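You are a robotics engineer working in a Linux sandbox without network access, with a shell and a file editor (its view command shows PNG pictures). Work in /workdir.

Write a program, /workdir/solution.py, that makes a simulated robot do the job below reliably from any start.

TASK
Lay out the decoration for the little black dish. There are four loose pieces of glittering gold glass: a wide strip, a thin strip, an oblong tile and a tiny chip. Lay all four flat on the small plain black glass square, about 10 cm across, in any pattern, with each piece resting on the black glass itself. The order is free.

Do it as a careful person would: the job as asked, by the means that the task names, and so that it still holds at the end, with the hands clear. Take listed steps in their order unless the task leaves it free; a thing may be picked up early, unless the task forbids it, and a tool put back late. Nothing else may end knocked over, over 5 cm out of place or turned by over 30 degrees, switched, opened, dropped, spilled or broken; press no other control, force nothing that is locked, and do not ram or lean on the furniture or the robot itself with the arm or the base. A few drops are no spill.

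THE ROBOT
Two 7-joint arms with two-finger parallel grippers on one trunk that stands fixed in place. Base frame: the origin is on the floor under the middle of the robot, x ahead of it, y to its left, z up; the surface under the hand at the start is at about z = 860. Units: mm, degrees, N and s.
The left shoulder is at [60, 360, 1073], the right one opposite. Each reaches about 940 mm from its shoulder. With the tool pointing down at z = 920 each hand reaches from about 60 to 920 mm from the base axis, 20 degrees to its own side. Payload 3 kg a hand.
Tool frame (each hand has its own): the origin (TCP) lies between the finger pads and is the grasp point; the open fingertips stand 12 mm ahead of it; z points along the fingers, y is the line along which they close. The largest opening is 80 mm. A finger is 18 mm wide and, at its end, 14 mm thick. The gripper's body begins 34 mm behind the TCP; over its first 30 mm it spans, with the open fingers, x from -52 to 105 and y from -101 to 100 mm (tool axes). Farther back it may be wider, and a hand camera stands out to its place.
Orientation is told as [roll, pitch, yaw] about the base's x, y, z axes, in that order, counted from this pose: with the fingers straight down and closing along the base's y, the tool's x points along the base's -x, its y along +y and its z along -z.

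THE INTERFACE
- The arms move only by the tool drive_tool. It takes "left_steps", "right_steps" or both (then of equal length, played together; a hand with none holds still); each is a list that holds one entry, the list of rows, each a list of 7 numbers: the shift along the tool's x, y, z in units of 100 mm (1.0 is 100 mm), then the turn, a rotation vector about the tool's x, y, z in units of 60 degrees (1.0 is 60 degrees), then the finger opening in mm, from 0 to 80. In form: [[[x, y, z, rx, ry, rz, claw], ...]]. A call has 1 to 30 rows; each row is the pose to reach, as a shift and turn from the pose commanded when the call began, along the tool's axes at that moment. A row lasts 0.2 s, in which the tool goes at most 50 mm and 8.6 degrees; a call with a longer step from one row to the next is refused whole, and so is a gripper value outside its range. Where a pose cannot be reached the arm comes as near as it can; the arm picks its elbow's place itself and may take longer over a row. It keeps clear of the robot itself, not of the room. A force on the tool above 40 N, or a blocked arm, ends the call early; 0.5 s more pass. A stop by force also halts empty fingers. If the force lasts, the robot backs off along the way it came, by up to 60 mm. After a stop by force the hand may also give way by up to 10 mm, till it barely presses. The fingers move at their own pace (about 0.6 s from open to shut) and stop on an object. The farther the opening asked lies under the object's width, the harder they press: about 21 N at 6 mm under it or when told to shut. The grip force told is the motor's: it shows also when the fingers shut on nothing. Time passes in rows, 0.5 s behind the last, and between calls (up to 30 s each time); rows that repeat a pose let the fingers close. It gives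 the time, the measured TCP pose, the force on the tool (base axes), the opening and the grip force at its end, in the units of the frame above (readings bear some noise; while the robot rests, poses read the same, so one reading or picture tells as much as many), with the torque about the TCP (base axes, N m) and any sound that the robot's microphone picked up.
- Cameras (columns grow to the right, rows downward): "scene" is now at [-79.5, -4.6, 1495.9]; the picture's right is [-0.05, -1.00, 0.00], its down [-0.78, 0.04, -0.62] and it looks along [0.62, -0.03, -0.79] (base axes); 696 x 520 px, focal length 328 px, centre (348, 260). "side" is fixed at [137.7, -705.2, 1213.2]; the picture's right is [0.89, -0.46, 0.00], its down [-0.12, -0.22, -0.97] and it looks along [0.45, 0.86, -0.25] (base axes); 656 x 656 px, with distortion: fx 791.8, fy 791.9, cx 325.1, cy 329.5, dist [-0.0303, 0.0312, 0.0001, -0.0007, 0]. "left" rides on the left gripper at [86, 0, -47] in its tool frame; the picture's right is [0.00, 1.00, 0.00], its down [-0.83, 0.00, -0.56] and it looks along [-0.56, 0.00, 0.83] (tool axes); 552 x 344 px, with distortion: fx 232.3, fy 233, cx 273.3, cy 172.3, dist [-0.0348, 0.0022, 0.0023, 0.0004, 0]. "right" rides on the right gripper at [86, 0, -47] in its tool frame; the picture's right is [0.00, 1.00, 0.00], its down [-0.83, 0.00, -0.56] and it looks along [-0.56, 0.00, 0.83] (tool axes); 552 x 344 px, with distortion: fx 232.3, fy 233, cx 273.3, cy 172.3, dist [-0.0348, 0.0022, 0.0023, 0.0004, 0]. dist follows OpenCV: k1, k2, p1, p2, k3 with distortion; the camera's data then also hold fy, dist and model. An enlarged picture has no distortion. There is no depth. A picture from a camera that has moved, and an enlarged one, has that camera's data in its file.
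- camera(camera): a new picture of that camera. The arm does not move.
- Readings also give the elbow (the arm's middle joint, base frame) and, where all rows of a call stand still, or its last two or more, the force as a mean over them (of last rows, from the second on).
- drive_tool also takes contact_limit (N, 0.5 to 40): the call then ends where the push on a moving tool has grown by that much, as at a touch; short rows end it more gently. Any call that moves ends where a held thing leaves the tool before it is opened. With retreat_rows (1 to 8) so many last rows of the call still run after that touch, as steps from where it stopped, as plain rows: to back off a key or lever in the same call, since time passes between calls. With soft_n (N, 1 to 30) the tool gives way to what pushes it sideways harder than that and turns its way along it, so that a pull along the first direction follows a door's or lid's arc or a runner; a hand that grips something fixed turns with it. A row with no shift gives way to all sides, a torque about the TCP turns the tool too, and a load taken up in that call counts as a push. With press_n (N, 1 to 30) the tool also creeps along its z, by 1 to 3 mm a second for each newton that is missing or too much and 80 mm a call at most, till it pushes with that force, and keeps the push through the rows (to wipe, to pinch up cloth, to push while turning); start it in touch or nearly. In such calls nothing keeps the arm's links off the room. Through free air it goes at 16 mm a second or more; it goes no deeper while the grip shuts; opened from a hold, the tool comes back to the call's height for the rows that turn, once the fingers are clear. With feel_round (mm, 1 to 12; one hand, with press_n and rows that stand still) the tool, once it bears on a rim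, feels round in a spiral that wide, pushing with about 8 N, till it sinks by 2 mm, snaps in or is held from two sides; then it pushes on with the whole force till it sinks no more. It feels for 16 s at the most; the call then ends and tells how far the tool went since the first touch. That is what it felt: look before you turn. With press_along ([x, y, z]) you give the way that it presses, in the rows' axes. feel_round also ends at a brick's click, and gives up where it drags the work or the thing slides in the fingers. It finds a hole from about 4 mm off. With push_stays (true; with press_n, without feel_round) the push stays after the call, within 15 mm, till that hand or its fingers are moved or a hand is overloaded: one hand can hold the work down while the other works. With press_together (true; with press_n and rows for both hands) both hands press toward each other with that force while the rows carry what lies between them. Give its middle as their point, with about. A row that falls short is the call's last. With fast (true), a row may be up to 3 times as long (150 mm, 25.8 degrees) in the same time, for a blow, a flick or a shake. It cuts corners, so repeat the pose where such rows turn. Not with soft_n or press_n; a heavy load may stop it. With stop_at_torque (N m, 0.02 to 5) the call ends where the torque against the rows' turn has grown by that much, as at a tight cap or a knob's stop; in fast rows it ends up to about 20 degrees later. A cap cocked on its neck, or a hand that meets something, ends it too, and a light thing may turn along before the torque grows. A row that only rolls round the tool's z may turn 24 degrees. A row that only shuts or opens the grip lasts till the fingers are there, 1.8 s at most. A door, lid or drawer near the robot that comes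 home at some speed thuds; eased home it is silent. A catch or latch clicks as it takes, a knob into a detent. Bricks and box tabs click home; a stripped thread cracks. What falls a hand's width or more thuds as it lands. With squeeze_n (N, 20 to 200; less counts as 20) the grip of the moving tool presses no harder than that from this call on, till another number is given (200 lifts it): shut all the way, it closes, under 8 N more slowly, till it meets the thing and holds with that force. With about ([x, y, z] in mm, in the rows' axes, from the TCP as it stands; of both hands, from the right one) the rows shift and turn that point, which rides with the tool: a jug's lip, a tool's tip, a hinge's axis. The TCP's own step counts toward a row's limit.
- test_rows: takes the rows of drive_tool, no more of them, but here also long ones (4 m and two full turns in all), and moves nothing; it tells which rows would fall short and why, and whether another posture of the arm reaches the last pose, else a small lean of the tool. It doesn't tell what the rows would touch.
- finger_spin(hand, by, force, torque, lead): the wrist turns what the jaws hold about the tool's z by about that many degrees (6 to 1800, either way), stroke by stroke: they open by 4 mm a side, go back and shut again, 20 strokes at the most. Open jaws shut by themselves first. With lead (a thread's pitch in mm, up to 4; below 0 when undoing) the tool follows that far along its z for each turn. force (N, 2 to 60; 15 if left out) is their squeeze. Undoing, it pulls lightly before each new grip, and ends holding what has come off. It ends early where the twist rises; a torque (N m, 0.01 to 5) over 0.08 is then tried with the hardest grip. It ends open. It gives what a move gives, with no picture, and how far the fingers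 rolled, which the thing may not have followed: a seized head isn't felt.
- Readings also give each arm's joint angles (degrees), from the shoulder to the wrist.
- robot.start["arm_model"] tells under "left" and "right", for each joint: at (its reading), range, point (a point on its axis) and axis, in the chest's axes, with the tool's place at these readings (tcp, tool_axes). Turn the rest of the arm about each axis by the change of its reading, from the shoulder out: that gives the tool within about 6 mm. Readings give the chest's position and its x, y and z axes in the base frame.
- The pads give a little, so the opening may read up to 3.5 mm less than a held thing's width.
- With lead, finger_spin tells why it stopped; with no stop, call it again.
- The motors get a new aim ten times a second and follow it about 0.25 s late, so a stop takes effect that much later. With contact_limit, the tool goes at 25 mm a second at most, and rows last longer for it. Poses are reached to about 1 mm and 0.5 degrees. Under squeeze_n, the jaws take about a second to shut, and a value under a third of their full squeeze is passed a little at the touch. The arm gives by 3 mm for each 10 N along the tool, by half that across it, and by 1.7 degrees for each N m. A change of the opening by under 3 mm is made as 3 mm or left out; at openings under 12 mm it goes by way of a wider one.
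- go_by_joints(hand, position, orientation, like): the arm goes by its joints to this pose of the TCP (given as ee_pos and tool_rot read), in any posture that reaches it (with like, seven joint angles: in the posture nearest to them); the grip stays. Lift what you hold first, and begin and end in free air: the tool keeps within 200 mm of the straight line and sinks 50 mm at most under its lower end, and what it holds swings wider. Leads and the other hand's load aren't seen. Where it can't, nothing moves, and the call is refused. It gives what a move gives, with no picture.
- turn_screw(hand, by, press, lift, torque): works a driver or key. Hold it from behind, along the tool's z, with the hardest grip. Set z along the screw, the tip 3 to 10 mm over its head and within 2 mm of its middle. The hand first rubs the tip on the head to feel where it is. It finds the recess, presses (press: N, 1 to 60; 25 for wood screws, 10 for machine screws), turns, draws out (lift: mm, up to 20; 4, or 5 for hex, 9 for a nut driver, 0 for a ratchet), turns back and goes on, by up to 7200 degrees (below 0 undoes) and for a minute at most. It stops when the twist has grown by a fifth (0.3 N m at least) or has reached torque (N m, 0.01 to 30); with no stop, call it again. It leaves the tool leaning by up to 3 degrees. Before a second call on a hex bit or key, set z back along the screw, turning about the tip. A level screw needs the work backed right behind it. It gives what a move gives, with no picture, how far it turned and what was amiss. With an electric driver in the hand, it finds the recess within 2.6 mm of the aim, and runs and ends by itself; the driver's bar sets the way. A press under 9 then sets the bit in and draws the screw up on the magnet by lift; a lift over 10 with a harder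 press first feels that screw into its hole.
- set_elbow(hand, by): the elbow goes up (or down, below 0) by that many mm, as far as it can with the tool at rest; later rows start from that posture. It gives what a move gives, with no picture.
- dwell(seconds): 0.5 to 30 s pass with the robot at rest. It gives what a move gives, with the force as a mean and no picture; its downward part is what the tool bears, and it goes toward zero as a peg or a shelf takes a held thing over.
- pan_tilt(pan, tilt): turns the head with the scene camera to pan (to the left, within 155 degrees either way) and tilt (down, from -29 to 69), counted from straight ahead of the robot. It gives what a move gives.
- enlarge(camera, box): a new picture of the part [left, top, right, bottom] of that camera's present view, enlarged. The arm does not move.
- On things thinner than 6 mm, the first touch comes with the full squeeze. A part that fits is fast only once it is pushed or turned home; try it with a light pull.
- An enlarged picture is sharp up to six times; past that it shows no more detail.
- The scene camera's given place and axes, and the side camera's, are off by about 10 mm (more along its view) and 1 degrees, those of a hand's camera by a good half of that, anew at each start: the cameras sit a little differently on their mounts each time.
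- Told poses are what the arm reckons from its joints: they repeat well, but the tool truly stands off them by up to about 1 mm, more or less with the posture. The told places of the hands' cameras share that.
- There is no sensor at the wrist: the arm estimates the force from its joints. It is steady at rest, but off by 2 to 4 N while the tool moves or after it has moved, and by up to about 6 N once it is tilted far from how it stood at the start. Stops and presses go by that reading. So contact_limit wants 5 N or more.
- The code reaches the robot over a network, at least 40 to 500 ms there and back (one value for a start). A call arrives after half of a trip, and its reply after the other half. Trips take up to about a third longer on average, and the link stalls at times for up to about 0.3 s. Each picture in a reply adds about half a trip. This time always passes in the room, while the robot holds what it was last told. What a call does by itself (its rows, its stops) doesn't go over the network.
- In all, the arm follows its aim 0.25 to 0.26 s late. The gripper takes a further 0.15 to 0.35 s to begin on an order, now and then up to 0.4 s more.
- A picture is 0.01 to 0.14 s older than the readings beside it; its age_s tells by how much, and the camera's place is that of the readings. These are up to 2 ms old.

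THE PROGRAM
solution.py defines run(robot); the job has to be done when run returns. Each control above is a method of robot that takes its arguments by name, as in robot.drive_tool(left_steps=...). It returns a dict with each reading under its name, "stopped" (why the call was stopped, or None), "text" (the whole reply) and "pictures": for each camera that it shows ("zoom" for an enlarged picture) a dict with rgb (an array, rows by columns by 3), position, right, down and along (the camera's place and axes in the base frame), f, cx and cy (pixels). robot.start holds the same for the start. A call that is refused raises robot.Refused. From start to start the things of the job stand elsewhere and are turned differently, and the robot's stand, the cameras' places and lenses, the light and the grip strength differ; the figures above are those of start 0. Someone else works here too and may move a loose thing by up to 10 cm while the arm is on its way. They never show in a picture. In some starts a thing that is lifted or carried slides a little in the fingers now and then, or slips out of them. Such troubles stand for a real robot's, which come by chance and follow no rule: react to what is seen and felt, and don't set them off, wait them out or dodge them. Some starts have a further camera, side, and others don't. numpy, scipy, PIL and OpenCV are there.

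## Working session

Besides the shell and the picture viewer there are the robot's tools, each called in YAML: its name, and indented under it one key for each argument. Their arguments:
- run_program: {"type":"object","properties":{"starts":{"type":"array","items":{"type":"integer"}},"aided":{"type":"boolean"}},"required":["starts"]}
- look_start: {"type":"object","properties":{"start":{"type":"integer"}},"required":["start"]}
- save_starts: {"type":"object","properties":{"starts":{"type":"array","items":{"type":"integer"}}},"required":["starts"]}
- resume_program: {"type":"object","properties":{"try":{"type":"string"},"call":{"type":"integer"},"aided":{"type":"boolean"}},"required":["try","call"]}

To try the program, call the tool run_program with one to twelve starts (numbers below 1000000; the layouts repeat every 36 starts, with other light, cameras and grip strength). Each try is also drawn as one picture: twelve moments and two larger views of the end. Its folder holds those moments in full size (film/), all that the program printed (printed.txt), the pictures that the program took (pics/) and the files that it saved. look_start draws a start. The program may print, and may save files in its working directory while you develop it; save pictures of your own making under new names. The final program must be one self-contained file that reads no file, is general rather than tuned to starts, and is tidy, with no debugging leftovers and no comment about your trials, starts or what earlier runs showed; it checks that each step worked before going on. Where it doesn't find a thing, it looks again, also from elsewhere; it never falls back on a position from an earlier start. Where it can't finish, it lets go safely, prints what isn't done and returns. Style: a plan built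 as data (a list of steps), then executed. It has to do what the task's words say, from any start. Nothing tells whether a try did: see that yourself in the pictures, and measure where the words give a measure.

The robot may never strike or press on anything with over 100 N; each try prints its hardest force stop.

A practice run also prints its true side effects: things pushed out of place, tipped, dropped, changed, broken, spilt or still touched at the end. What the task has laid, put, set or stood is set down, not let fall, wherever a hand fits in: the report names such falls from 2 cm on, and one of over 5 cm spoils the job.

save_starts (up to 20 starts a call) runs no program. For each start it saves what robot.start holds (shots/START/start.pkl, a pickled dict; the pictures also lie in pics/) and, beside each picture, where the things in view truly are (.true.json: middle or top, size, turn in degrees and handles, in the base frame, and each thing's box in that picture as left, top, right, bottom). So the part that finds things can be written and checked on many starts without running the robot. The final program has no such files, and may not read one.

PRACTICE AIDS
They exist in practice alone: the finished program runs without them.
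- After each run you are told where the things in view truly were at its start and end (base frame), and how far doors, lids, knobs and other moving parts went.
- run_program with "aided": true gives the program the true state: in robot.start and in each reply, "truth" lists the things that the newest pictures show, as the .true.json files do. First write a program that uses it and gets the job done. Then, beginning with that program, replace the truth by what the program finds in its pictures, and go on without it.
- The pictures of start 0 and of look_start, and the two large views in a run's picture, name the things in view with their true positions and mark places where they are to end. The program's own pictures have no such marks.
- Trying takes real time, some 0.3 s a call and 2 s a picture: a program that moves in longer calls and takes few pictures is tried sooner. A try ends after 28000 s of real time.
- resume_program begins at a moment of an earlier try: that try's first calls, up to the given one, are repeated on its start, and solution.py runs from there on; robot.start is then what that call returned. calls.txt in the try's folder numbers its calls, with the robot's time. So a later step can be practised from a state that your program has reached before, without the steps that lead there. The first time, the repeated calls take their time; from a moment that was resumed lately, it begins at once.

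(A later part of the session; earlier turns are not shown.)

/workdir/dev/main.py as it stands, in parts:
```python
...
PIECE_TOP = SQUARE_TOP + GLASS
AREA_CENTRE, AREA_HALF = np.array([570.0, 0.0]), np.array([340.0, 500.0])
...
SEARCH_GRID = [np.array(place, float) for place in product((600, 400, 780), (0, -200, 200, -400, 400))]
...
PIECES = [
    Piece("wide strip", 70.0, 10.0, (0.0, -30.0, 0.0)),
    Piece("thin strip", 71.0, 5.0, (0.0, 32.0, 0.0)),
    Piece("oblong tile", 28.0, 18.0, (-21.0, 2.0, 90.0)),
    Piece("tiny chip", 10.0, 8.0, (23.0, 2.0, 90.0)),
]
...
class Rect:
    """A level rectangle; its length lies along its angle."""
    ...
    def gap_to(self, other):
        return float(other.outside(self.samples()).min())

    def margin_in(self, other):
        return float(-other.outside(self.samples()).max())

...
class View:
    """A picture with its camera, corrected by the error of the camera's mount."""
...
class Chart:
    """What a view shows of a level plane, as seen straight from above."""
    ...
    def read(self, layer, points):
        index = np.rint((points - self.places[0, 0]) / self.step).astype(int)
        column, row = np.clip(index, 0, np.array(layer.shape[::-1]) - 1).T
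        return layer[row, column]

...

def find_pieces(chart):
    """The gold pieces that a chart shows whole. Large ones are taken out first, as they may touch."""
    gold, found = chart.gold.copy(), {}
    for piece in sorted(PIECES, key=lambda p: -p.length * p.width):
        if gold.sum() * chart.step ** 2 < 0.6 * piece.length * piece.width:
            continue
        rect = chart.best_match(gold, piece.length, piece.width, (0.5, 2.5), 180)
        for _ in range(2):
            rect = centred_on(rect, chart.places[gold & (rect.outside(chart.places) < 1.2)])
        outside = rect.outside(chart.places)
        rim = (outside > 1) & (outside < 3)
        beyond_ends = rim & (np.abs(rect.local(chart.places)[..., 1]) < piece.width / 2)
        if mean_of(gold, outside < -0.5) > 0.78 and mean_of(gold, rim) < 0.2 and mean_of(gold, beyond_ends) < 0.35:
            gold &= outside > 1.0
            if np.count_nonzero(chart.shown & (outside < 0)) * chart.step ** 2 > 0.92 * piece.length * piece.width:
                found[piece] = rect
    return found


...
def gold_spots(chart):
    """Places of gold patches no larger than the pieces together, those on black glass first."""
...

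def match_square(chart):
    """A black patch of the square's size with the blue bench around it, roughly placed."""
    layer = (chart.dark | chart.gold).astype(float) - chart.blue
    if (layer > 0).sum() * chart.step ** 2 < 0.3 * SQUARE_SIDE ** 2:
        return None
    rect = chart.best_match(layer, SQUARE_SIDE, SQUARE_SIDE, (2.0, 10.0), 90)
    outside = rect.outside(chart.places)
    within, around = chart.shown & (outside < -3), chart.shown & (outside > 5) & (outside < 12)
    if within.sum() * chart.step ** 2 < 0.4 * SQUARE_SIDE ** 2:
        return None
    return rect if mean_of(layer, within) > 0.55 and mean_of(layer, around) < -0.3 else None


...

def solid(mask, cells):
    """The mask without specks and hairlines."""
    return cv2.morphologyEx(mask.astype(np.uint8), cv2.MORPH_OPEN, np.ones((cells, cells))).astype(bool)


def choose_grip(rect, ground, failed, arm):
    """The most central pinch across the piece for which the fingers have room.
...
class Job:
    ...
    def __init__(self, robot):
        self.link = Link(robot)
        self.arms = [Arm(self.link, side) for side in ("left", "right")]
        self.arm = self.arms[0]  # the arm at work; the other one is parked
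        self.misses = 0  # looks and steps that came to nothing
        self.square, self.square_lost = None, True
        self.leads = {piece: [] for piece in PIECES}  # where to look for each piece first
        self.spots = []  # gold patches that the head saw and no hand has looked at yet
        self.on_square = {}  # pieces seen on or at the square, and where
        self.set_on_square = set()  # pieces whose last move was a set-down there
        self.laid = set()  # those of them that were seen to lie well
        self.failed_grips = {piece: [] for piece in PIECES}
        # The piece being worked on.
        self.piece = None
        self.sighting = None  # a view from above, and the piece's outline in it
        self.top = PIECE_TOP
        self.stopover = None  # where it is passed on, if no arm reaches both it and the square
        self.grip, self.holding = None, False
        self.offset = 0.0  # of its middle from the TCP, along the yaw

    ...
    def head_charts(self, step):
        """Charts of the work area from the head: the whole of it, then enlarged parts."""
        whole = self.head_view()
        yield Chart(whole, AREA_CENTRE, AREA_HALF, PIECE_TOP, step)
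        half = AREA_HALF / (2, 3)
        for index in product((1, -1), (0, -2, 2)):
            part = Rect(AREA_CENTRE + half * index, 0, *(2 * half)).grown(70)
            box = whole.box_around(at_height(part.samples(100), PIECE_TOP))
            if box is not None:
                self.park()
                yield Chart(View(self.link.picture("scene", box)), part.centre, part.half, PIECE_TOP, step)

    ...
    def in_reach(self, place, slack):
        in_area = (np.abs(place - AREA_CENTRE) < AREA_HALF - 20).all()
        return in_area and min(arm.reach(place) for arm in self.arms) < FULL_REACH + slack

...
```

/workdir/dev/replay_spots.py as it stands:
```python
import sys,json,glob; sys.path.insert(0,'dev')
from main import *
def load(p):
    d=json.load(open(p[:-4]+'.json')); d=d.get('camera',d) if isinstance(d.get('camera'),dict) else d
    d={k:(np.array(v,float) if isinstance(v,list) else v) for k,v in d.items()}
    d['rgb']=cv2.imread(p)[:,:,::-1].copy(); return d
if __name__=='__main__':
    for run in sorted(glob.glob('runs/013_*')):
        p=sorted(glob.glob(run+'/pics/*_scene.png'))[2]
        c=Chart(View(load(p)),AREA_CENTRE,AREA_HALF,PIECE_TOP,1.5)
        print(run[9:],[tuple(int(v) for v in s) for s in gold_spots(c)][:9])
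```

View /workdir/view/s540030.png

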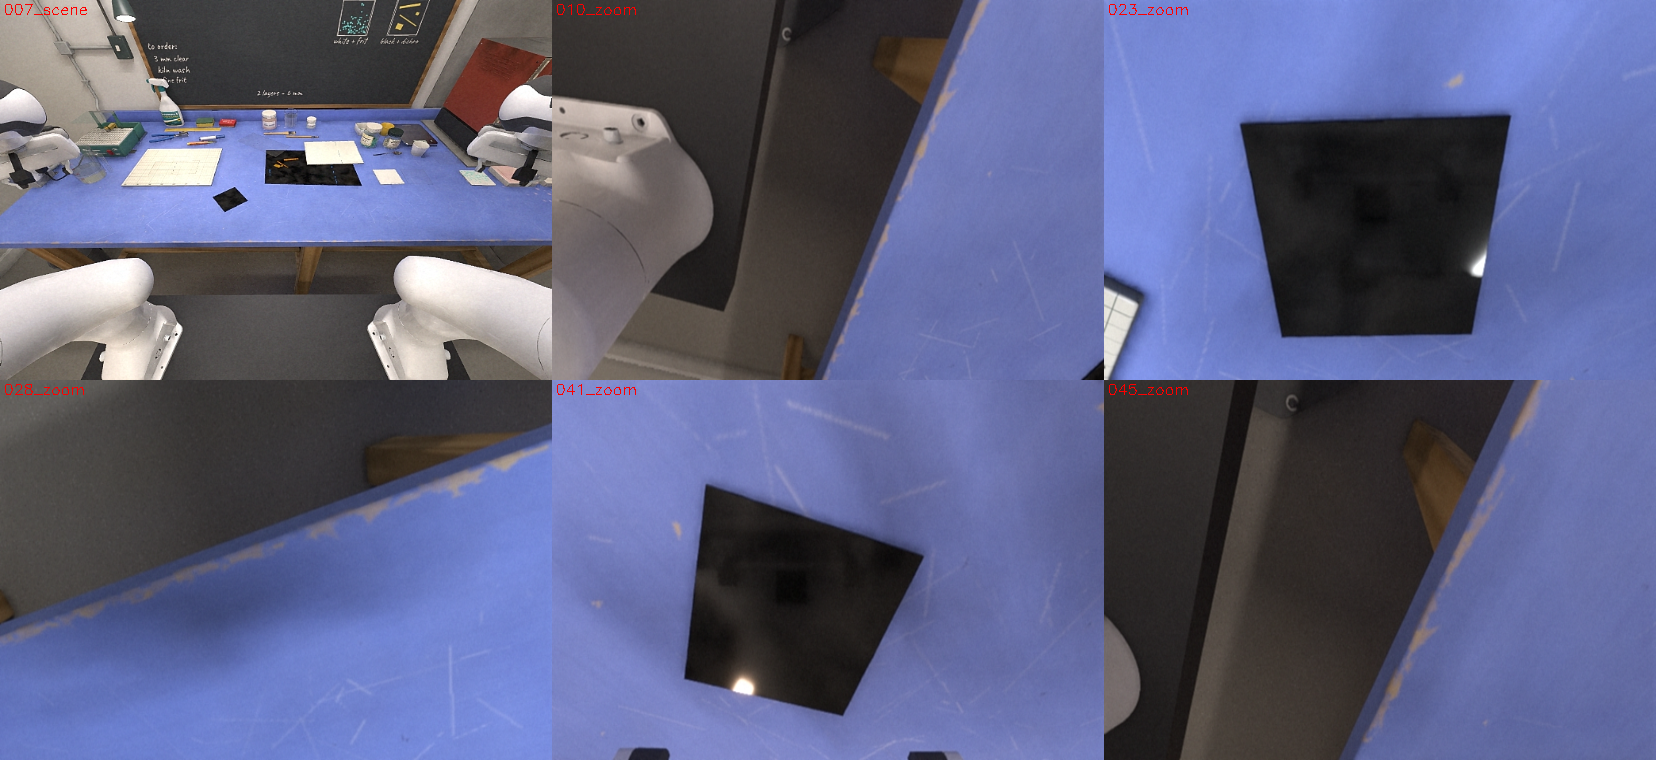

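```bash
cd /workdir && cp dev/main.py dev/main_v3.py && python3 - <<'EOF'
s=open('dev/main.py').read()
def rep(a,b,n=1):
    global s
    assert s.count(a)==n,(a,s.count(a))
    s=s.replace(a,b)
rep('''def match_square(chart):
''','''def bench_outline(chart):
    """The polygon around the blue bench top; the whole chart if no blue shows."""
    blue = solid(chart.blue, 5)
    return cv2.convexHull(chart.places[blue if blue.any() else ~blue].astype(np.float32))


def match_square(chart):
''')
solid='''def solid(mask, cells):
    """The mask without specks and hairlines."""
    return cv2.morphologyEx(mask.astype(np.uint8), cv2.MORPH_OPEN, np.ones((cells, cells))).astype(bool)


'''
rep(solid,'')
rep('''def find_pieces(chart):
''',solid+'''def find_pieces(chart):
''')
rep('''        self.square, self.square_lost = None, True
''','''        self.bench = None  # its outline, from the head's first look on
        self.square, self.square_lost = None, True
''')
rep('''        yield Chart(whole, AREA_CENTRE, AREA_HALF, PIECE_TOP, step)
''','''        chart = Chart(whole, AREA_CENTRE, AREA_HALF, PIECE_TOP, step)
        self.bench = bench_outline(chart)
        yield chart
''')
rep('''        in_area = (np.abs(place - AREA_CENTRE) < AREA_HALF - 20).all()
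        return in_area and min(''','''        on_bench = cv2.pointPolygonTest(self.bench, place.tolist(), True) > 15
        return on_bench and min(''')
open('dev/main.py','w').write(s)
EOF
cat > dev/replay_hull.py <<'EOF'
import sys,glob; sys.path.insert(0,'dev')
from main import *
from replay_spots import load
worst=1e9
for run in sorted(glob.glob('runs/013_*'))+sorted(glob.glob('runs/00[6-9]_*'))+sorted(glob.glob('runs/010_*')):
    ps=sorted(glob.glob(run+'/pics/*_scene.png'))
    if len(ps)<3: continue
    c=Chart(View(load(ps[2])),AREA_CENTRE,AREA_HALF,PIECE_TOP,1.5); H=bench_outline(c)
    inside=lambda p: cv2.pointPolygonTest(H,np.array(p,float).tolist(),True)
    sp=gold_spots(c); sq=match_square(Chart(View(load(ps[1])),AREA_CENTRE,AREA_HALF,PIECE_TOP,3.0))
    kept=[tuple(int(v) for v in s) for s in sp if inside(s)>15]
    print(run[5:],'front',int(H[:,0,0].min()),'square in by',None if sq is None else int(inside(sq.centre)),'dropped',len(sp)-len(kept),'kept',kept[:4])
EOF
python3 dev/replay_hull.py
```

```text
013_start108 front 230 square in by 111 dropped 0 kept [(654, 32), (628, -132), (851, 450)]
013_start108060 front 234 square in by 289 dropped 1 kept [(669, -46), (653, -224), (862, 366)]
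013_start1989 front 323 square in by 138 dropped 1 kept [(776, 32), (681, -97)]
013_start252135 front 230 square in by 129 dropped 0 kept [(504, -43), (605, 19), (800, 421)]
013_start255 front 243 square in by 212 dropped 4 kept [(763, -78), (698, 9)]
013_start27990 front 230 square in by 180 dropped 0 kept [(645, -74), (720, -167), (825, 335)]
013_start3648 front 230 square in by 114 dropped 1 kept [(580, -57), (683, 31)]
013_start540030 front 270 square in by 215 dropped 6 kept [(753, -70), (710, -18), (894, 399)]
013_start54021 front 246 square in by 122 dropped 1 kept [(600, -249), (685, -69), (874, 339)]
013_start726 front 246 square in by 307 dropped 1 kept [(684, -52), (680, 31), (865, 447)]
013_start900069 front 230 square in by 84 dropped 0 kept [(618, -86), (707, -192), (816, 337)]
013_start9015 front 230 square in by 192 dropped 0 kept [(709, 47), (695, 123)]
006_start17 front 230 square in by 171 dropped 0 kept [(572, -143), (627, -21), (828, 409)]
006_start28 front 324 square in by 219 dropped 2 kept [(791, -53), (760, -257)]
006_start29 front 230 square in by 300 dropped 1 kept [(616, -129), (465, -179), (803, 289)]
006_start35 front 237 square in by 97 dropped 2 kept [(703, -86)]
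006_start4 front 230 square in by 81 dropped 0 kept [(544, -128), (608, -3), (794, 416)]
006_start9 front 320 square in by 132 dropped 1 kept [(664, -96), (759, 25)]
007_start13 front 230 square in by 108 dropped 0 kept [(681, -177), (635, -132), (827, 301)]
007_start2 front 230 square in by 87 dropped 0 kept [(556, -107), (612, -18), (805, 396)]
007_start23 front 306 square in by 133 dropped 7 kept [(749, 23), (673, -42)]
007_start24 front 230 square in by 276 dropped 0 kept [(650, -31), (641, -206), (822, 368)]
007_start3 front 230 square in by None dropped 0 kept [(711, -66), (649, 18), (834, 427)]
007_start31 front 230 square in by 321 dropped 0 kept [(654, -91), (619, -35), (829, 378)]
007_start32 front 230 square in by 102 dropped 0 kept [(637, -16), (599, -122), (837, 418)]
007_start33 front 230 square in by 84 dropped 0 kept [(614, -68), (700, -172), (797, 354)]
007_start35 front 237 square in by 97 dropped 2 kept [(703, -86)]
007_start5 front 239 square in by 179 dropped 1 kept [(602, -118), (683, -56), (892, 365)]
007_start6 front 230 square in by 322 dropped 0 kept [(661, -59), (660, 23), (860, 441)]
007_start7 front 255 square in by 149 dropped 3 kept [(618, -301), (707, -97)]
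008_start44 front 230 square in by 180 dropped 0 kept [(643, -14), (527, -203), (837, 406)]
008_start46 front 230 square in by 168 dropped 1 kept [(573, -18), (656, 57)]
008_start47 front 230 square in by 93 dropped 0 kept [(633, 21), (535, -76), (811, 416)]
008_start48 front 230 square in by 102 dropped 1 kept [(550, -45), (644, 39), (837, 451)]
008_start50 front 230 square in by 138 dropped 0 kept [(626, 30), (584, -140), (829, 464)]
008_start51 front 248 square in by 181 dropped 1 kept [(705, 69), (693, 142)]
008_start52 front 230 square in by 143 dropped 0 kept [(670, -22), (581, -43), (877, 397)]
008_start54 front 230 square in by 195 dropped 0 kept [(669, -96), (748, -190), (852, 329)]
008_start55 front 230 square in by 249 dropped 0 kept [(630, -127), (549, -81), (824, 320)]
008_start56 front 236 square in by 182 dropped 1 kept [(650, -101), (863, 322)]
008_start60 front 230 square in by None dropped 0 kept [(640, -30), (628, -205), (814, 379)]
008_start69 front 230 square in by 90 dropped 0 kept [(621, -79), (706, -186), (809, 336)]
009_start21 front 230 square in by 117 dropped 0 kept [(561, -242), (648, -68), (843, 330)]
009_start22 front 239 square in by 122 dropped 1 kept [(608, -100), (675, -79), (867, 338)]
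009_start25 front 264 square in by 176 dropped 3 kept [(681, 59), (874, 468)]
009_start26 front 230 square in by 66 dropped 0 kept [(522, -179), (599, 3), (787, 421)]
009_start27 front 230 square in by 168 dropped 0 kept [(560, -58), (669, 10), (869, 439)]
009_start30 front 273 square in by 220 dropped 3 kept [(771, -96), (727, -42)]
010_start21 front 230 square in by 120 dropped 0 kept [(561, -242), (648, -68), (843, 329)]
010_start22 front 240 square in by 121 dropped 1 kept [(608, -100), (675, -80), (866, 345)]
010_start25 front 264 square in by 176 dropped 3 kept [(681, 59), (874, 468)]
010_start26 front 230 square in by 66 dropped 0 kept [(522, -178), (600, 4), (787, 421)]
010_start27 front 230 square in by 168 dropped 0 kept [(560, -58), (669, 11), (870, 440)]
010_start30 front 273 square in by 220 dropped 2 kept [(771, -96), (727, -42)]
```

```bash
cd /workdir && python3 - <<'EOF'
import sys,glob; sys.path.insert(0,'dev')
from main import *
from replay_spots import load
pts=[(850,-360),(850,360),(780,0),(830,-170),(600,-450),(600,450),(400,-400),(400,400)]
M=[]
for run in sorted(glob.glob('runs/013_*'))+sorted(glob.glob('runs/00[6-9]_*')):
    for p in sorted(glob.glob(run+'/pics/*_scene.png'))[1:4]:
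        for step in (1.5,3.0):
            H=bench_outline(Chart(View(load(p)),AREA_CENTRE,AREA_HALF,PIECE_TOP,step))
            M.append([cv2.pointPolygonTest(H,[float(x),float(y)],True) for x,y in pts])
print(len(M),dict(zip(pts,np.min(M,axis=0).round())))
H=bench_outline(Chart(View({**load(p),'rgb':load(p)['rgb']*0}),AREA_CENTRE,AREA_HALF,PIECE_TOP,3.0)); print(H[:,0].tolist(), cv2.pointPolygonTest(H,SEARCH_GRID[0].tolist(),True))
EOF
cp dev/main.py solution.py && python3 -c "import solution" && awk 'length>115' solution.py; diff dev/main_v3.py solution.py
```

```text
204 {(850, -360): np.float64(27.0), (850, 360): np.float64(-49.0), (780, 0): np.float64(130.0), (830, -170): np.float64(80.0), (600, -450): np.float64(50.0), (600, 450): np.float64(49.0), (400, -400): np.float64(60.0), (400, 400): np.float64(67.0)}
[[911.0, 499.0], [230.0, 499.0], [230.0, -500.0], [911.0, -500.0]] 311.0
289a290,294
> def solid(mask, cells):
>     """The mask without specks and hairlines."""
>     return cv2.morphologyEx(mask.astype(np.uint8), cv2.MORPH_OPEN, np.ones((cells, cells))).astype(bool)
> 
> 
331a337,342
> def bench_outline(chart):
>     """The polygon around the blue bench top; the whole chart if no blue shows."""
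>     blue = solid(chart.blue, 5)
>     return cv2.convexHull(chart.places[blue if blue.any() else ~blue].astype(np.float32))
> 
> 
463,467d473
< def solid(mask, cells):
<     """The mask without specks and hairlines."""
<     return cv2.morphologyEx(mask.astype(np.uint8), cv2.MORPH_OPEN, np.ones((cells, cells))).astype(bool)
< 
< 
662a669
>         self.bench = None  # its outline, from the head's first look on
714c721,723
<         yield Chart(whole, AREA_CENTRE, AREA_HALF, PIECE_TOP, step)
---
>         chart = Chart(whole, AREA_CENTRE, AREA_HALF, PIECE_TOP, step)
>         self.bench = bench_outline(chart)
>         yield chart
826,827c835,836
<         in_area = (np.abs(place - AREA_CENTRE) < AREA_HALF - 20).all()
<         return in_area and min(arm.reach(place) for arm in self.arms) < FULL_REACH + slack
---
>         on_bench = cv2.pointPolygonTest(self.bench, place.tolist(), True) > 15
>         return on_bench and min(arm.reach(place) for arm in self.arms) < FULL_REACH + slack
```

run_program:
  starts: [145,328,1123,2782,5773,15136,35983,75622,160009,324028,612031,972034]
  aided: false

```text
start 145: the program ran to its end; ended at 163 s after 102 calls; force stops 0; side effects: none; picture: runs/014_start145/film.png
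truly, at the start (base frame, mm): wide dichroic glass strip middle [596.0, -73.0, 864.0], turned 127.0 degrees; black glass square middle [303.0, -5.0, 861.0], turned 42.0 degrees; thin dichroic glass strip middle [625.0, -35.0, 864.0], turned 45.0 degrees; dichroic glass tile middle [613.0, -13.0, 864.0], turned -123.0 degrees; small dichroic glass chip middle [613.0, -33.0, 864.0], turned 166.0 degrees; clear glass strip middle [600.0, 445.0, 869.0], turned -87.0 degrees; gridded cutting board middle [620.0, 445.0, 864.0], turned -90.0 degrees; big black glass sheet middle [614.0, -157.0, 861.0], turned -90.0 degrees; glass scoring wheel middle [814.0, 370.0, 868.0], turned -82.0 degrees; big white glass sheet middle [726.0, -279.0, 864.0], turned -90.0 degrees; marker pen middle [865.0, 330.0, 869.0], turned -78.0 degrees; white glass square middle [535.0, -485.0, 861.0], turned -88.0 degrees; long clear glass sheet middle [809.0, 57.0, 864.0], turned 53.0 degrees; turquoise frit jar lid middle [800.0, -475.0, 965.0], turned -152.0 degrees; turquoise frit jar middle [800.0, -475.0, 915.0], turned -152.0 degrees; running pliers handle middle [865.0, 561.0, 870.0], turned to 13.0 degrees (shut 0.0, open 13.0)
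truly, at the end (base frame, mm): wide dichroic glass strip middle [322.0, -27.0, 864.0], turned 42.0 degrees; black glass square middle [303.0, -5.0, 861.0], turned 42.0 degrees; thin dichroic glass strip middle [282.0, 19.0, 864.0], turned -138.0 degrees; dichroic glass tile middle [286.0, -18.0, 864.0], turned -47.0 degrees; small dichroic glass chip middle [318.0, 11.0, 864.0], turned 131.0 degrees; clear glass square middle [535.0, -605.0, 861.0], turned -93.0 degrees; white glass square middle [535.0, -485.0, 861.0], turned -88.0 degrees; measuring jug middle [545.0, 765.0, 932.0], turned -90.0 degrees; clear glass strip middle [600.0, 445.0, 869.0], turned -87.0 degrees; gridded cutting board middle [620.0, 445.0, 864.0], turned -90.0 degrees; fused white glass blank middle [522.0, -855.0, 863.0], turned -92.0 degrees; glass grinder plug middle [520.0, 944.0, 938.0], turned 0.0 degrees; teaspoon middle [705.0, -540.0, 867.0], turned -87.0 degrees; grinder switch middle [685.0, 760.0, 899.0], turned to -13.0 degrees (shut -13.0, open 13.0)
truly, parts that move: running pliers handle turns from 0 (shut) to 13 (open) degrees: 13 at the start, 13 to 13 on the way, 13 at the end; grinder switch turns from -13 (shut) to 13 (open) degrees: -13 at the start, -13 to -13 on the way, -13 at the end
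done: lay the wide strip
done: lay the thin strip
done: lay the oblong tile
done: lay the tiny chip
done: take the hands away
all four pieces lie flat on the black square

start 328: the program ran to its end; ended at 210 s after 107 calls; force stops 0; side effects: none; picture: runs/014_start328/film.png
truly, at the start (base frame, mm): wide dichroic glass strip middle [553.0, -149.0, 864.0], turned -29.0 degrees; black glass square middle [326.0, 248.0, 861.0], turned -80.0 degrees; thin dichroic glass strip middle [625.0, -35.0, 864.0], turned 45.0 degrees; dichroic glass tile middle [613.0, -13.0, 864.0], turned -123.0 degrees; small dichroic glass chip middle [613.0, -33.0, 864.0], turned 166.0 degrees; big black glass sheet middle [614.0, -157.0, 861.0], turned -90.0 degrees; big white glass sheet middle [726.0, -279.0, 864.0], turned -90.0 degrees; clear glass strip middle [600.0, 445.0, 869.0], turned -87.0 degrees; gridded cutting board middle [620.0, 445.0, 864.0], turned -90.0 degrees; white glass square middle [535.0, -485.0, 861.0], turned -88.0 degrees; turquoise frit jar lid middle [800.0, -475.0, 965.0], turned -152.0 degrees; turquoise frit jar middle [800.0, -475.0, 915.0], turned -152.0 degrees; glass scoring wheel middle [814.0, 370.0, 868.0], turned -82.0 degrees; teaspoon middle [705.0, -540.0, 867.0], turned -87.0 degrees; marker pen middle [865.0, 330.0, 869.0], turned -78.0 degrees; narrow glue brush middle [875.0, -149.0, 864.0], turned -92.0 degrees
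truly, at the end (base frame, mm): wide dichroic glass strip middle [331.0, 217.0, 864.0], turned 9.0 degrees; black glass square middle [326.0, 248.0, 861.0], turned -80.0 degrees; thin dichroic glass strip middle [320.0, 279.0, 864.0], turned 9.0 degrees; dichroic glass tile middle [305.0, 246.0, 864.0], turned -80.0 degrees; small dichroic glass chip middle [349.0, 253.0, 864.0], turned -82.0 degrees; clear glass square middle [535.0, -605.0, 861.0], turned -93.0 degrees; white glass square middle [535.0, -485.0, 861.0], turned -88.0 degrees; measuring jug middle [545.0, 765.0, 932.0], turned -90.0 degrees; clear glass strip middle [600.0, 445.0, 869.0], turned -87.0 degrees; gridded cutting board middle [620.0, 445.0, 864.0], turned -90.0 degrees; fused white glass blank middle [522.0, -855.0, 863.0], turned -92.0 degrees; teaspoon middle [705.0, -540.0, 867.0], turned -87.0 degrees; grinder switch middle [685.0, 760.0, 899.0], turned to -13.0 degrees (shut -13.0, open 13.0)
truly, parts that move: grinder switch turns from -13 (shut) to 13 (open) degrees: -13 at the start, -13 to -13 on the way, -13 at the end
done: lay the wide strip
done: lay the thin strip
done: lay the oblong tile
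done: lay the tiny chip
done: take the hands away
all four pieces lie flat on the black square

start 1123: the program ran to its end; ended at 166 s after 105 calls; force stops 0; side effects: none; picture: runs/014_start1123/film.png
truly, at the start (base frame, mm): wide dichroic glass strip middle [585.0, -277.0, 864.0], turned -7.0 degrees; black glass square middle [380.0, 16.0, 861.0], turned 152.0 degrees; thin dichroic glass strip middle [675.0, -85.0, 864.0], turned 45.0 degrees; dichroic glass tile middle [663.0, -63.0, 864.0], turned -123.0 degrees; small dichroic glass chip middle [663.0, -83.0, 864.0], turned 166.0 degrees; big black glass sheet middle [664.0, -207.0, 861.0], turned -90.0 degrees; white glass square middle [585.0, -535.0, 861.0], turned -88.0 degrees; clear glass strip middle [650.0, 395.0, 869.0], turned -87.0 degrees; gridded cutting board middle [670.0, 395.0, 864.0], turned -90.0 degrees; big white glass sheet middle [776.0, -329.0, 864.0], turned -90.0 degrees; long clear glass sheet middle [859.0, 7.0, 864.0], turned 53.0 degrees; glass scoring wheel middle [864.0, 320.0, 868.0], turned -82.0 degrees; marker pen middle [915.0, 280.0, 869.0], turned -78.0 degrees; clear glass square middle [585.0, -655.0, 861.0], turned -93.0 degrees
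truly, at the end (base frame, mm): wide dichroic glass strip middle [407.0, 0.0, 864.0], turned 62.0 degrees; black glass square middle [380.0, 16.0, 861.0], turned 152.0 degrees; thin dichroic glass strip middle [352.0, 30.0, 864.0], turned 61.0 degrees; dichroic glass tile middle [369.0, -3.0, 864.0], turned 154.0 degrees; small dichroic glass chip middle [384.0, 40.0, 864.0], turned 149.0 degrees; measuring jug middle [595.0, 715.0, 932.0], turned -90.0 degrees; white glass square middle [585.0, -535.0, 861.0], turned -88.0 degrees; clear glass square middle [585.0, -655.0, 861.0], turned -93.0 degrees; glass grinder plug middle [570.0, 894.0, 938.0], turned 0.0 degrees; clear glass strip middle [650.0, 395.0, 869.0], turned -87.0 degrees
done: lay the wide strip
done: lay the thin strip
done: lay the oblong tile
done: lay the tiny chip
done: take the hands away
all four pieces lie flat on the black square

start 2782: the program ran to its end; ended at 169 s after 101 calls; force stops 0; side effects: none; picture: runs/014_start2782/film.png
truly, at the start (base frame, mm): wide dichroic glass strip middle [540.0, -45.0, 864.0], turned -39.0 degrees; black glass square middle [376.0, -17.0, 861.0], turned -54.0 degrees; thin dichroic glass strip middle [625.0, 15.0, 864.0], turned 45.0 degrees; dichroic glass tile middle [613.0, 37.0, 864.0], turned -123.0 degrees; small dichroic glass chip middle [613.0, 17.0, 864.0], turned 166.0 degrees; big white glass sheet middle [726.0, -229.0, 864.0], turned -90.0 degrees; big black glass sheet middle [614.0, -107.0, 861.0], turned -90.0 degrees; turquoise frit jar lid middle [800.0, -425.0, 965.0], turned -152.0 degrees; white glass square middle [535.0, -435.0, 861.0], turned -88.0 degrees; turquoise frit jar middle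 [800.0, -425.0, 915.0], turned -152.0 degrees; narrow glue brush middle [875.0, -99.0, 864.0], turned -92.0 degrees; long clear glass sheet middle [809.0, 107.0, 864.0], turned 53.0 degrees; clear glass strip middle [600.0, 495.0, 869.0], turned -87.0 degrees; teaspoon middle [705.0, -490.0, 867.0], turned -87.0 degrees; gridded cutting board middle [620.0, 495.0, 864.0], turned -90.0 degrees; vanilla frit jar lid middle [785.0, -530.0, 945.0], turned -85.0 degrees
truly, at the end (base frame, mm): wide dichroic glass strip middle [394.0, -42.0, 864.0], turned 36.0 degrees; black glass square middle [376.0, -17.0, 861.0], turned -54.0 degrees; thin dichroic glass strip middle [356.0, 9.0, 864.0], turned 36.0 degrees; dichroic glass tile middle [358.0, -28.0, 864.0], turned 127.0 degrees; small dichroic glass chip middle [394.0, -3.0, 864.0], turned 124.0 degrees; clear glass square middle [535.0, -555.0, 861.0], turned -93.0 degrees; white glass square middle [535.0, -435.0, 861.0], turned -88.0 degrees; clear glass strip middle [600.0, 495.0, 869.0], turned -87.0 degrees; measuring jug middle [545.0, 815.0, 932.0], turned -90.0 degrees; fused white glass blank middle [522.0, -805.0, 863.0], turned -92.0 degrees; gridded cutting board middle [620.0, 495.0, 864.0], turned -90.0 degrees; frit cup middle [715.0, -635.0, 888.0], turned -90.0 degrees; teaspoon middle [705.0, -490.0, 867.0], turned -87.0 degrees
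done: lay the wide strip
done: lay the thin strip
done: lay the oblong tile
done: lay the tiny chip
done: take the hands away
all four pieces lie flat on the black square

start 5773: the program ran to its end; ended at 197 s after 101 calls; force stops 0; side effects: none; picture: runs/014_start5773/film.png
truly, at the start (base frame, mm): wide dichroic glass strip middle [663.0, -169.0, 864.0], turned -104.0 degrees; black glass square middle [337.0, 84.0, 861.0], turned 109.0 degrees; thin dichroic glass strip middle [625.0, -135.0, 864.0], turned 45.0 degrees; dichroic glass tile middle [613.0, -113.0, 864.0], turned -123.0 degrees; small dichroic glass chip middle [613.0, -133.0, 864.0], turned 166.0 degrees; big black glass sheet middle [614.0, -257.0, 861.0], turned -90.0 degrees; big white glass sheet middle [726.0, -379.0, 864.0], turned -90.0 degrees; clear glass strip middle [600.0, 345.0, 869.0], turned -87.0 degrees; gridded cutting board middle [620.0, 345.0, 864.0], turned -90.0 degrees; glass scoring wheel middle [814.0, 270.0, 868.0], turned -82.0 degrees; marker pen middle [865.0, 230.0, 869.0], turned -78.0 degrees; white glass square middle [535.0, -585.0, 861.0], turned -88.0 degrees; long clear glass sheet middle [809.0, -43.0, 864.0], turned 53.0 degrees; turquoise frit jar lid middle [800.0, -575.0, 965.0], turned -152.0 degrees; turquoise frit jar middle [800.0, -575.0, 915.0], turned -152.0 degrees; narrow glue brush middle [875.0, -249.0, 864.0], turned -92.0 degrees
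truly, at the end (base frame, mm): wide dichroic glass strip middle [347.0, 56.0, 864.0], turned -162.0 degrees; black glass square middle [337.0, 84.0, 861.0], turned 109.0 degrees; thin dichroic glass strip middle [326.0, 115.0, 864.0], turned 19.0 degrees; dichroic glass tile middle [316.0, 77.0, 864.0], turned -70.0 degrees; small dichroic glass chip middle [358.0, 92.0, 864.0], turned -72.0 degrees; measuring jug middle [545.0, 665.0, 932.0], turned -90.0 degrees; white glass square middle [535.0, -585.0, 861.0], turned -88.0 degrees; clear glass square middle [535.0, -705.0, 861.0], turned -93.0 degrees; glass grinder plug middle [520.0, 844.0, 938.0], turned 0.0 degrees; grinder switch middle [685.0, 660.0, 899.0], turned to -13.0 degrees (shut -13.0, open 13.0); glass grinder cord middle [597.0, 811.0, 869.0]; clear glass strip middle [600.0, 345.0, 869.0], turned -87.0 degrees; gridded cutting board middle [620.0, 345.0, 864.0], turned -90.0 degrees; teaspoon middle [705.0, -640.0, 867.0], turned -87.0 degrees
truly, parts that move: grinder switch turns from -13 (shut) to 13 (open) degrees: -13 at the start, -13 to -13 on the way, -13 at the end
done: lay the wide strip
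done: lay the thin strip
done: lay the oblong tile
done: lay the tiny chip
done: take the hands away
all four pieces lie flat on the black square

start 15136: the program ran to its end; ended at 181 s after 104 calls; force stops 0; side effects: none; picture: runs/014_start15136/film.png
truly, at the start (base frame, mm): wide dichroic glass strip middle [577.0, -45.0, 864.0], turned -18.0 degrees; black glass square middle [379.0, -35.0, 861.0], turned -36.0 degrees; thin dichroic glass strip middle [675.0, -35.0, 864.0], turned 45.0 degrees; dichroic glass tile middle [663.0, -13.0, 864.0], turned -123.0 degrees; small dichroic glass chip middle [663.0, -33.0, 864.0], turned 166.0 degrees; big black glass sheet middle [664.0, -157.0, 861.0], turned -90.0 degrees; clear glass strip middle [650.0, 445.0, 869.0], turned -87.0 degrees; big white glass sheet middle [776.0, -279.0, 864.0], turned -90.0 degrees; gridded cutting board middle [670.0, 445.0, 864.0], turned -90.0 degrees; white glass square middle [585.0, -485.0, 861.0], turned -88.0 degrees; turquoise frit jar lid middle [850.0, -475.0, 965.0], turned -152.0 degrees; long clear glass sheet middle [859.0, 57.0, 864.0], turned 53.0 degrees; glass scoring wheel middle [864.0, 370.0, 868.0], turned -82.0 degrees; turquoise frit jar middle [850.0, -475.0, 915.0], turned -152.0 degrees; marker pen middle [915.0, 330.0, 869.0], turned -78.0 degrees; clear glass square middle [585.0, -605.0, 861.0], turned -93.0 degrees
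truly, at the end (base frame, mm): wide dichroic glass strip middle [404.0, -52.0, 864.0], turned 54.0 degrees; black glass square middle [379.0, -35.0, 861.0], turned -36.0 degrees; thin dichroic glass strip middle [352.0, -16.0, 864.0], turned 54.0 degrees; dichroic glass tile middle [364.0, -49.0, 864.0], turned 144.0 degrees; small dichroic glass chip middle [393.0, -15.0, 864.0], turned 142.0 degrees; clear glass square middle [585.0, -605.0, 861.0], turned -93.0 degrees; white glass square middle [585.0, -485.0, 861.0], turned -88.0 degrees; measuring jug middle [595.0, 765.0, 932.0], turned -90.0 degrees; clear glass strip middle [650.0, 445.0, 869.0], turned -87.0 degrees; gridded cutting board middle [670.0, 445.0, 864.0], turned -90.0 degrees; fused white glass blank middle [572.0, -855.0, 863.0], turned -92.0 degrees
done: lay the wide strip
done: lay the thin strip
done: lay the oblong tile
done: lay the tiny chip
done: take the hands away
all four pieces lie flat on the black square

start 35983: the program ran to its end; ended at 178 s after 116 calls; force stops 0; side effects: none; picture: runs/014_start35983/film.png
truly, at the start (base frame, mm): wide dichroic glass strip middle [544.0, -79.0, 864.0], turned 168.0 degrees; black glass square middle [473.0, 58.0, 861.0], turned 119.0 degrees; thin dichroic glass strip middle [625.0, -135.0, 864.0], turned 45.0 degrees; dichroic glass tile middle [613.0, -113.0, 864.0], turned -123.0 degrees; small dichroic glass chip middle [613.0, -133.0, 864.0], turned 166.0 degrees; big black glass sheet middle [614.0, -257.0, 861.0], turned -90.0 degrees; clear glass strip middle [600.0, 345.0, 869.0], turned -87.0 degrees; gridded cutting board middle [620.0, 345.0, 864.0], turned -90.0 degrees; big white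 glass sheet middle [726.0, -379.0, 864.0], turned -90.0 degrees; glass scoring wheel middle [814.0, 270.0, 868.0], turned -82.0 degrees; white glass square middle [535.0, -585.0, 861.0], turned -88.0 degrees; marker pen middle [865.0, 230.0, 869.0], turned -78.0 degrees; turquoise frit jar lid middle [800.0, -575.0, 965.0], turned -152.0 degrees; narrow glue brush middle [875.0, -249.0, 864.0], turned -92.0 degrees; turquoise frit jar middle [800.0, -575.0, 915.0], turned -152.0 degrees; long clear glass sheet middle [809.0, -43.0, 864.0], turned 53.0 degrees
truly, at the end (base frame, mm): wide dichroic glass strip middle [551.0, 23.0, 864.0], turned -150.0 degrees; black glass square middle [536.0, 48.0, 861.0], turned 119.0 degrees; thin dichroic glass strip middle [519.0, 77.0, 864.0], turned 29.0 degrees; dichroic glass tile middle [517.0, 39.0, 864.0], turned -59.0 degrees; small dichroic glass chip middle [555.0, 62.0, 864.0], turned -62.0 degrees; measuring jug middle [545.0, 665.0, 932.0], turned -90.0 degrees; white glass square middle [535.0, -585.0, 861.0], turned -88.0 degrees; clear glass square middle [535.0, -705.0, 861.0], turned -93.0 degrees; glass grinder plug middle [520.0, 844.0, 938.0], turned 0.0 degrees; grinder switch middle [685.0, 660.0, 899.0], turned to -13.0 degrees (shut -13.0, open 13.0); glass grinder cord middle [597.0, 811.0, 869.0]; clear glass strip middle [600.0, 345.0, 869.0], turned -87.0 degrees; gridded cutting board middle [620.0, 345.0, 864.0], turned -90.0 degrees
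truly, parts that move: grinder switch turns from -13 (shut) to 13 (open) degrees: -13 at the start, -13 to -13 on the way, -13 at the end
setback (lay the wide strip): the views of the square do not agree
done: lay the wide strip
done: lay the thin strip
done: lay the oblong tile
done: lay the tiny chip
done: take the hands away
all four pieces lie flat on the black square

start 75622: the program ran to its end; ended at 173 s after 102 calls; force stops 0; side effects: none; picture: runs/014_start75622/film.png
truly, at the start (base frame, mm): wide dichroic glass strip middle [603.0, -97.0, 864.0], turned 63.0 degrees; black glass square middle [359.0, -99.0, 861.0], turned -29.0 degrees; thin dichroic glass strip middle [675.0, -85.0, 864.0], turned 45.0 degrees; dichroic glass tile middle [663.0, -63.0, 864.0], turned -123.0 degrees; small dichroic glass chip middle [663.0, -83.0, 864.0], turned 166.0 degrees; big black glass sheet middle [664.0, -207.0, 861.0], turned -90.0 degrees; clear glass strip middle [650.0, 395.0, 869.0], turned -87.0 degrees; gridded cutting board middle [670.0, 395.0, 864.0], turned -90.0 degrees; big white glass sheet middle [776.0, -329.0, 864.0], turned -90.0 degrees; white glass square middle [585.0, -535.0, 861.0], turned -88.0 degrees; long clear glass sheet middle [859.0, 7.0, 864.0], turned 53.0 degrees; glass scoring wheel middle [864.0, 320.0, 868.0], turned -82.0 degrees; marker pen middle [915.0, 280.0, 869.0], turned -78.0 degrees; turquoise frit jar lid middle [850.0, -525.0, 965.0], turned -152.0 degrees; turquoise frit jar middle [850.0, -525.0, 915.0], turned -152.0 degrees; clear glass square middle [585.0, -655.0, 861.0], turned -93.0 degrees
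truly, at the end (base frame, mm): wide dichroic glass strip middle [384.0, -114.0, 864.0], turned 61.0 degrees; black glass square middle [359.0, -99.0, 861.0], turned -29.0 degrees; thin dichroic glass strip middle [331.0, -85.0, 864.0], turned -120.0 degrees; dichroic glass tile middle [346.0, -115.0, 864.0], turned -28.0 degrees; small dichroic glass chip middle [364.0, -76.0, 864.0], turned 150.0 degrees; measuring jug middle [595.0, 715.0, 932.0], turned -90.0 degrees; white glass square middle [585.0, -535.0, 861.0], turned -88.0 degrees; clear glass square middle [585.0, -655.0, 861.0], turned -93.0 degrees; glass grinder plug middle [570.0, 894.0, 938.0], turned 0.0 degrees; clear glass strip middle [650.0, 395.0, 869.0], turned -87.0 degrees
done: lay the wide strip
done: lay the thin strip
done: lay the oblong tile
done: lay the tiny chip
done: take the hands away
all four pieces lie flat on the black square

start 160009: the program ran to its end; ended at 163 s after 103 calls; force stops 0; side effects: none; picture: runs/014_start160009/film.png
truly, at the start (base frame, mm): wide dichroic glass strip middle [669.0, 35.0, 864.0], turned -5.0 degrees; black glass square middle [465.0, -83.0, 861.0], turned 86.0 degrees; thin dichroic glass strip middle [725.0, 65.0, 864.0], turned 45.0 degrees; dichroic glass tile middle [713.0, 87.0, 864.0], turned -123.0 degrees; small dichroic glass chip middle [713.0, 67.0, 864.0], turned 166.0 degrees; big black glass sheet middle [714.0, -57.0, 861.0], turned -90.0 degrees; white glass square middle [635.0, -385.0, 861.0], turned -88.0 degrees; big white glass sheet middle [826.0, -179.0, 864.0], turned -90.0 degrees; clear glass strip middle [700.0, 545.0, 869.0], turned -87.0 degrees; gridded cutting board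 middle [720.0, 545.0, 864.0], turned -90.0 degrees; turquoise frit jar lid middle [900.0, -375.0, 965.0], turned -152.0 degrees; clear glass square middle [635.0, -505.0, 861.0], turned -93.0 degrees; turquoise frit jar middle [900.0, -375.0, 915.0], turned -152.0 degrees; teaspoon middle [805.0, -440.0, 867.0], turned -87.0 degrees; vanilla frit jar lid middle [885.0, -480.0, 945.0], turned -85.0 degrees
truly, at the end (base frame, mm): wide dichroic glass strip middle [496.0, -83.0, 864.0], turned -94.0 degrees; black glass square middle [465.0, -83.0, 861.0], turned 87.0 degrees; thin dichroic glass strip middle [433.0, -81.0, 864.0], turned -94.0 degrees; dichroic glass tile middle [462.0, -104.0, 864.0], turned 176.0 degrees; small dichroic glass chip middle [465.0, -59.0, 864.0], turned 174.0 degrees; clear glass square middle [635.0, -505.0, 861.0], turned -93.0 degrees; fused white glass blank middle [622.0, -755.0, 863.0], turned -92.0 degrees; clear glass strip middle [700.0, 545.0, 869.0], turned -87.0 degrees; white glass square middle [635.0, -385.0, 861.0], turned -88.0 degrees
done: lay the wide strip
done: lay the thin strip
done: lay the oblong tile
done: lay the tiny chip
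done: take the hands away
all four pieces lie flat on the black square

start 324028: the program ran to its end; ended at 172 s after 108 calls; force stops 0; side effects: none; picture: runs/014_start324028/film.png
truly, at the start (base frame, mm): wide dichroic glass strip middle [739.0, -274.0, 864.0], turned 153.0 degrees; black glass square middle [547.0, 226.0, 861.0], turned 66.0 degrees; thin dichroic glass strip middle [775.0, -85.0, 864.0], turned 45.0 degrees; dichroic glass tile middle [763.0, -63.0, 864.0], turned -123.0 degrees; small dichroic glass chip middle [763.0, -83.0, 864.0], turned 166.0 degrees; big black glass sheet middle [764.0, -207.0, 861.0], turned -90.0 degrees; white glass square middle [685.0, -535.0, 861.0], turned -88.0 degrees; clear glass strip middle [750.0, 395.0, 869.0], turned -87.0 degrees; gridded cutting board middle [770.0, 395.0, 864.0], turned -90.0 degrees; big white glass sheet middle [876.0, -329.0, 864.0], turned -90.0 degrees
truly, at the end (base frame, mm): wide dichroic glass strip middle [575.0, 214.0, 864.0], turned -114.0 degrees; black glass square middle [547.0, 226.0, 861.0], turned 66.0 degrees; thin dichroic glass strip middle [518.0, 238.0, 864.0], turned 66.0 degrees; dichroic glass tile middle [540.0, 207.0, 864.0], turned 157.0 degrees; small dichroic glass chip middle [555.0, 249.0, 864.0], turned 154.0 degrees; measuring jug middle [695.0, 715.0, 932.0], turned -90.0 degrees; white glass square middle [685.0, -535.0, 861.0], turned -88.0 degrees; clear glass square middle [685.0, -655.0, 861.0], turned -93.0 degrees
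done: lay the wide strip
done: lay the thin strip
done: lay the oblong tile
done: lay the tiny chip
done: take the hands away
all four pieces lie flat on the black square

start 612031: the program ran to its end; ended at 197 s after 105 calls; force stops 0; side effects: none; picture: runs/014_start612031/film.png
truly, at the start (base frame, mm): wide dichroic glass strip middle [656.0, -81.0, 864.0], turned 82.0 degrees; black glass square middle [550.0, 121.0, 861.0], turned 108.0 degrees; thin dichroic glass strip middle [625.0, -35.0, 864.0], turned 45.0 degrees; dichroic glass tile middle [613.0, -13.0, 864.0], turned -123.0 degrees; small dichroic glass chip middle [613.0, -33.0, 864.0], turned 166.0 degrees; big black glass sheet middle [614.0, -157.0, 861.0], turned -90.0 degrees; big white glass sheet middle [726.0, -279.0, 864.0], turned -90.0 degrees; clear glass strip middle [600.0, 445.0, 869.0], turned -87.0 degrees; white glass square middle [535.0, -485.0, 861.0], turned -88.0 degrees; glass scoring wheel middle [814.0, 370.0, 868.0], turned -82.0 degrees; gridded cutting board middle [620.0, 445.0, 864.0], turned -90.0 degrees; turquoise frit jar lid middle [800.0, -475.0, 965.0], turned -152.0 degrees; marker pen middle [865.0, 330.0, 869.0], turned -78.0 degrees; long clear glass sheet middle [809.0, 57.0, 864.0], turned 53.0 degrees; turquoise frit jar middle [800.0, -475.0, 915.0], turned -152.0 degrees; vanilla frit jar lid middle [785.0, -580.0, 945.0], turned -85.0 degrees
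truly, at the end (base frame, mm): wide dichroic glass strip middle [561.0, 92.0, 864.0], turned 18.0 degrees; black glass square middle [550.0, 121.0, 861.0], turned 108.0 degrees; thin dichroic glass strip middle [540.0, 151.0, 864.0], turned 18.0 degrees; dichroic glass tile middle [530.0, 115.0, 864.0], turned -70.0 degrees; small dichroic glass chip middle [574.0, 125.0, 864.0], turned -73.0 degrees; clear glass square middle [535.0, -605.0, 861.0], turned -93.0 degrees; white glass square middle [535.0, -485.0, 861.0], turned -88.0 degrees; measuring jug middle [545.0, 765.0, 932.0], turned -90.0 degrees; clear glass strip middle [600.0, 445.0, 869.0], turned -87.0 degrees; gridded cutting board middle [620.0, 445.0, 864.0], turned -90.0 degrees; fused white glass blank middle [522.0, -855.0, 863.0], turned -92.0 degrees; glass grinder plug middle [520.0, 944.0, 938.0], turned 0.0 degrees; teaspoon middle [705.0, -540.0, 867.0], turned -87.0 degrees; grinder switch middle [685.0, 760.0, 899.0], turned to -13.0 degrees (shut -13.0, open 13.0)
truly, parts that move: grinder switch turns from -13 (shut) to 13 (open) degrees: -13 at the start, -13 to -13 on the way, -13 at the end
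done: lay the wide strip
done: lay the thin strip
done: lay the oblong tile
done: lay the tiny chip
done: take the hands away
all four pieces lie flat on the black square

start 972034: the program ran to its end; ended at 159 s after 107 calls; force stops 0; side effects: none; picture: runs/014_start972034/film.png
truly, at the start (base frame, mm): wide dichroic glass strip middle [520.0, -137.0, 864.0], turned -38.0 degrees; black glass square middle [538.0, 152.0, 861.0], turned 170.0 degrees; thin dichroic glass strip middle [625.0, -35.0, 864.0], turned 45.0 degrees; dichroic glass tile middle [613.0, -13.0, 864.0], turned -123.0 degrees; small dichroic glass chip middle [613.0, -33.0, 864.0], turned 166.0 degrees; big black glass sheet middle [614.0, -157.0, 861.0], turned -90.0 degrees; clear glass strip middle [600.0, 445.0, 869.0], turned -87.0 degrees; gridded cutting board middle [620.0, 445.0, 864.0], turned -90.0 degrees; big white glass sheet middle [726.0, -279.0, 864.0], turned -90.0 degrees; glass scoring wheel middle [814.0, 370.0, 868.0], turned -82.0 degrees; long clear glass sheet middle [809.0, 57.0, 864.0], turned 53.0 degrees; marker pen middle [865.0, 330.0, 869.0], turned -78.0 degrees; white glass square middle [535.0, -485.0, 861.0], turned -88.0 degrees; turquoise frit jar lid middle [800.0, -475.0, 965.0], turned -152.0 degrees; turquoise frit jar middle [800.0, -475.0, 915.0], turned -152.0 degrees; narrow glue brush middle [875.0, -149.0, 864.0], turned -92.0 degrees
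truly, at the end (base frame, mm): wide dichroic glass strip middle [568.0, 147.0, 864.0], turned -99.0 degrees; black glass square middle [538.0, 152.0, 861.0], turned 170.0 degrees; thin dichroic glass strip middle [507.0, 159.0, 864.0], turned -100.0 degrees; dichroic glass tile middle [528.0, 132.0, 864.0], turned -8.0 degrees; small dichroic glass chip middle [540.0, 175.0, 864.0], turned 169.0 degrees; clear glass square middle [535.0, -605.0, 861.0], turned -93.0 degrees; measuring jug middle [545.0, 765.0, 932.0], turned -90.0 degrees; white glass square middle [535.0, -485.0, 861.0], turned -88.0 degrees; clear glass strip middle [600.0, 445.0, 869.0], turned -87.0 degrees; gridded cutting board middle [620.0, 445.0, 864.0], turned -90.0 degrees; fused white glass blank middle [522.0, -855.0, 863.0], turned -92.0 degrees; glass grinder plug middle [520.0, 944.0, 938.0], turned 0.0 degrees; grinder switch middle [685.0, 760.0, 899.0], turned to -13.0 degrees (shut -13.0, open 13.0); teaspoon middle [705.0, -540.0, 867.0], turned -87.0 degrees
truly, parts that move: grinder switch turns from -13 (shut) to 13 (open) degrees: -13 at the start, -13 to -13 on the way, -13 at the end
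done: lay the wide strip
done: lay the thin strip
done: lay the oblong tile
done: lay the tiny chip
done: take the hands away
all four pieces lie flat on the black square
```

```bash
cd /workdir && python3 - <<'EOF'
import sys,os; sys.path.insert(0,'dev')
from main import *
E={145:[(303,-5,42),(322,-27,42),(282,19,-138),(286,-18,-47),(318,11,131)],
328:[(326,248,-80),(331,217,9),(320,279,9),(305,246,-80),(349,253,-82)],
1123:[(380,16,152),(407,0,62),(352,30,61),(369,-3,154),(384,40,149)],
2782:[(376,-17,-54),(394,-42,36),(356,9,36),(358,-28,127),(394,-3,124)],
5773:[(337,84,109),(347,56,-162),(326,115,19),(316,77,-70),(358,92,-72)],
15136:[(379,-35,-36),(404,-52,54),(352,-16,54),(364,-49,144),(393,-15,142)],
35983:[(536,48,119),(551,23,-150),(519,77,29),(517,39,-59),(555,62,-62)],
75622:[(359,-99,-29),(384,-114,61),(331,-85,-120),(346,-115,-28),(364,-76,150)],
160009:[(465,-83,87),(496,-83,-94),(433,-81,-94),(462,-104,176),(465,-59,174)],
324028:[(547,226,66),(575,214,-114),(518,238,66),(540,207,157),(555,249,154)],
612031:[(550,121,108),(561,92,18),(540,151,18),(530,115,-70),(574,125,-73)],
972034:[(538,152,170),(568,147,-99),(507,159,-100),(528,132,-8),(540,175,169)]}
for k,e in E.items():
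    S=Rect(np.array(e[0][:2],float),e[0][2],100,100); R=[Rect(np.array(v[:2],float),v[2],p.length,p.width) for v,p in zip(e[1:],PIECES)]
    print(k,'margin %.1f'%min(r.margin_in(S) for r in R),'gap %.1f'%min(a.gap_to(b) for a in R for b in R if a is not b),'side cam' if os.path.exists(f'runs/014_start{k}/pics/000_side.png') else 'no side cam')
EOF
```

```text
145 margin 14.0 gap 11.6 side cam
328 margin 13.0 gap 13.6 side cam
1123 margin 13.5 gap 12.8 side cam
2782 margin 13.6 gap 13.3 side cam
5773 margin 14.2 gap 10.2 side cam
15136 margin 14.0 gap 12.6 side cam
35983 margin 13.7 gap 11.7 side cam
75622 margin 13.1 gap 11.2 side cam
160009 margin 13.3 gap 13.5 side cam
324028 margin 13.7 gap 10.0 side cam
612031 margin 13.5 gap 12.1 side cam
972034 margin 13.0 gap 8.6 side cam
```

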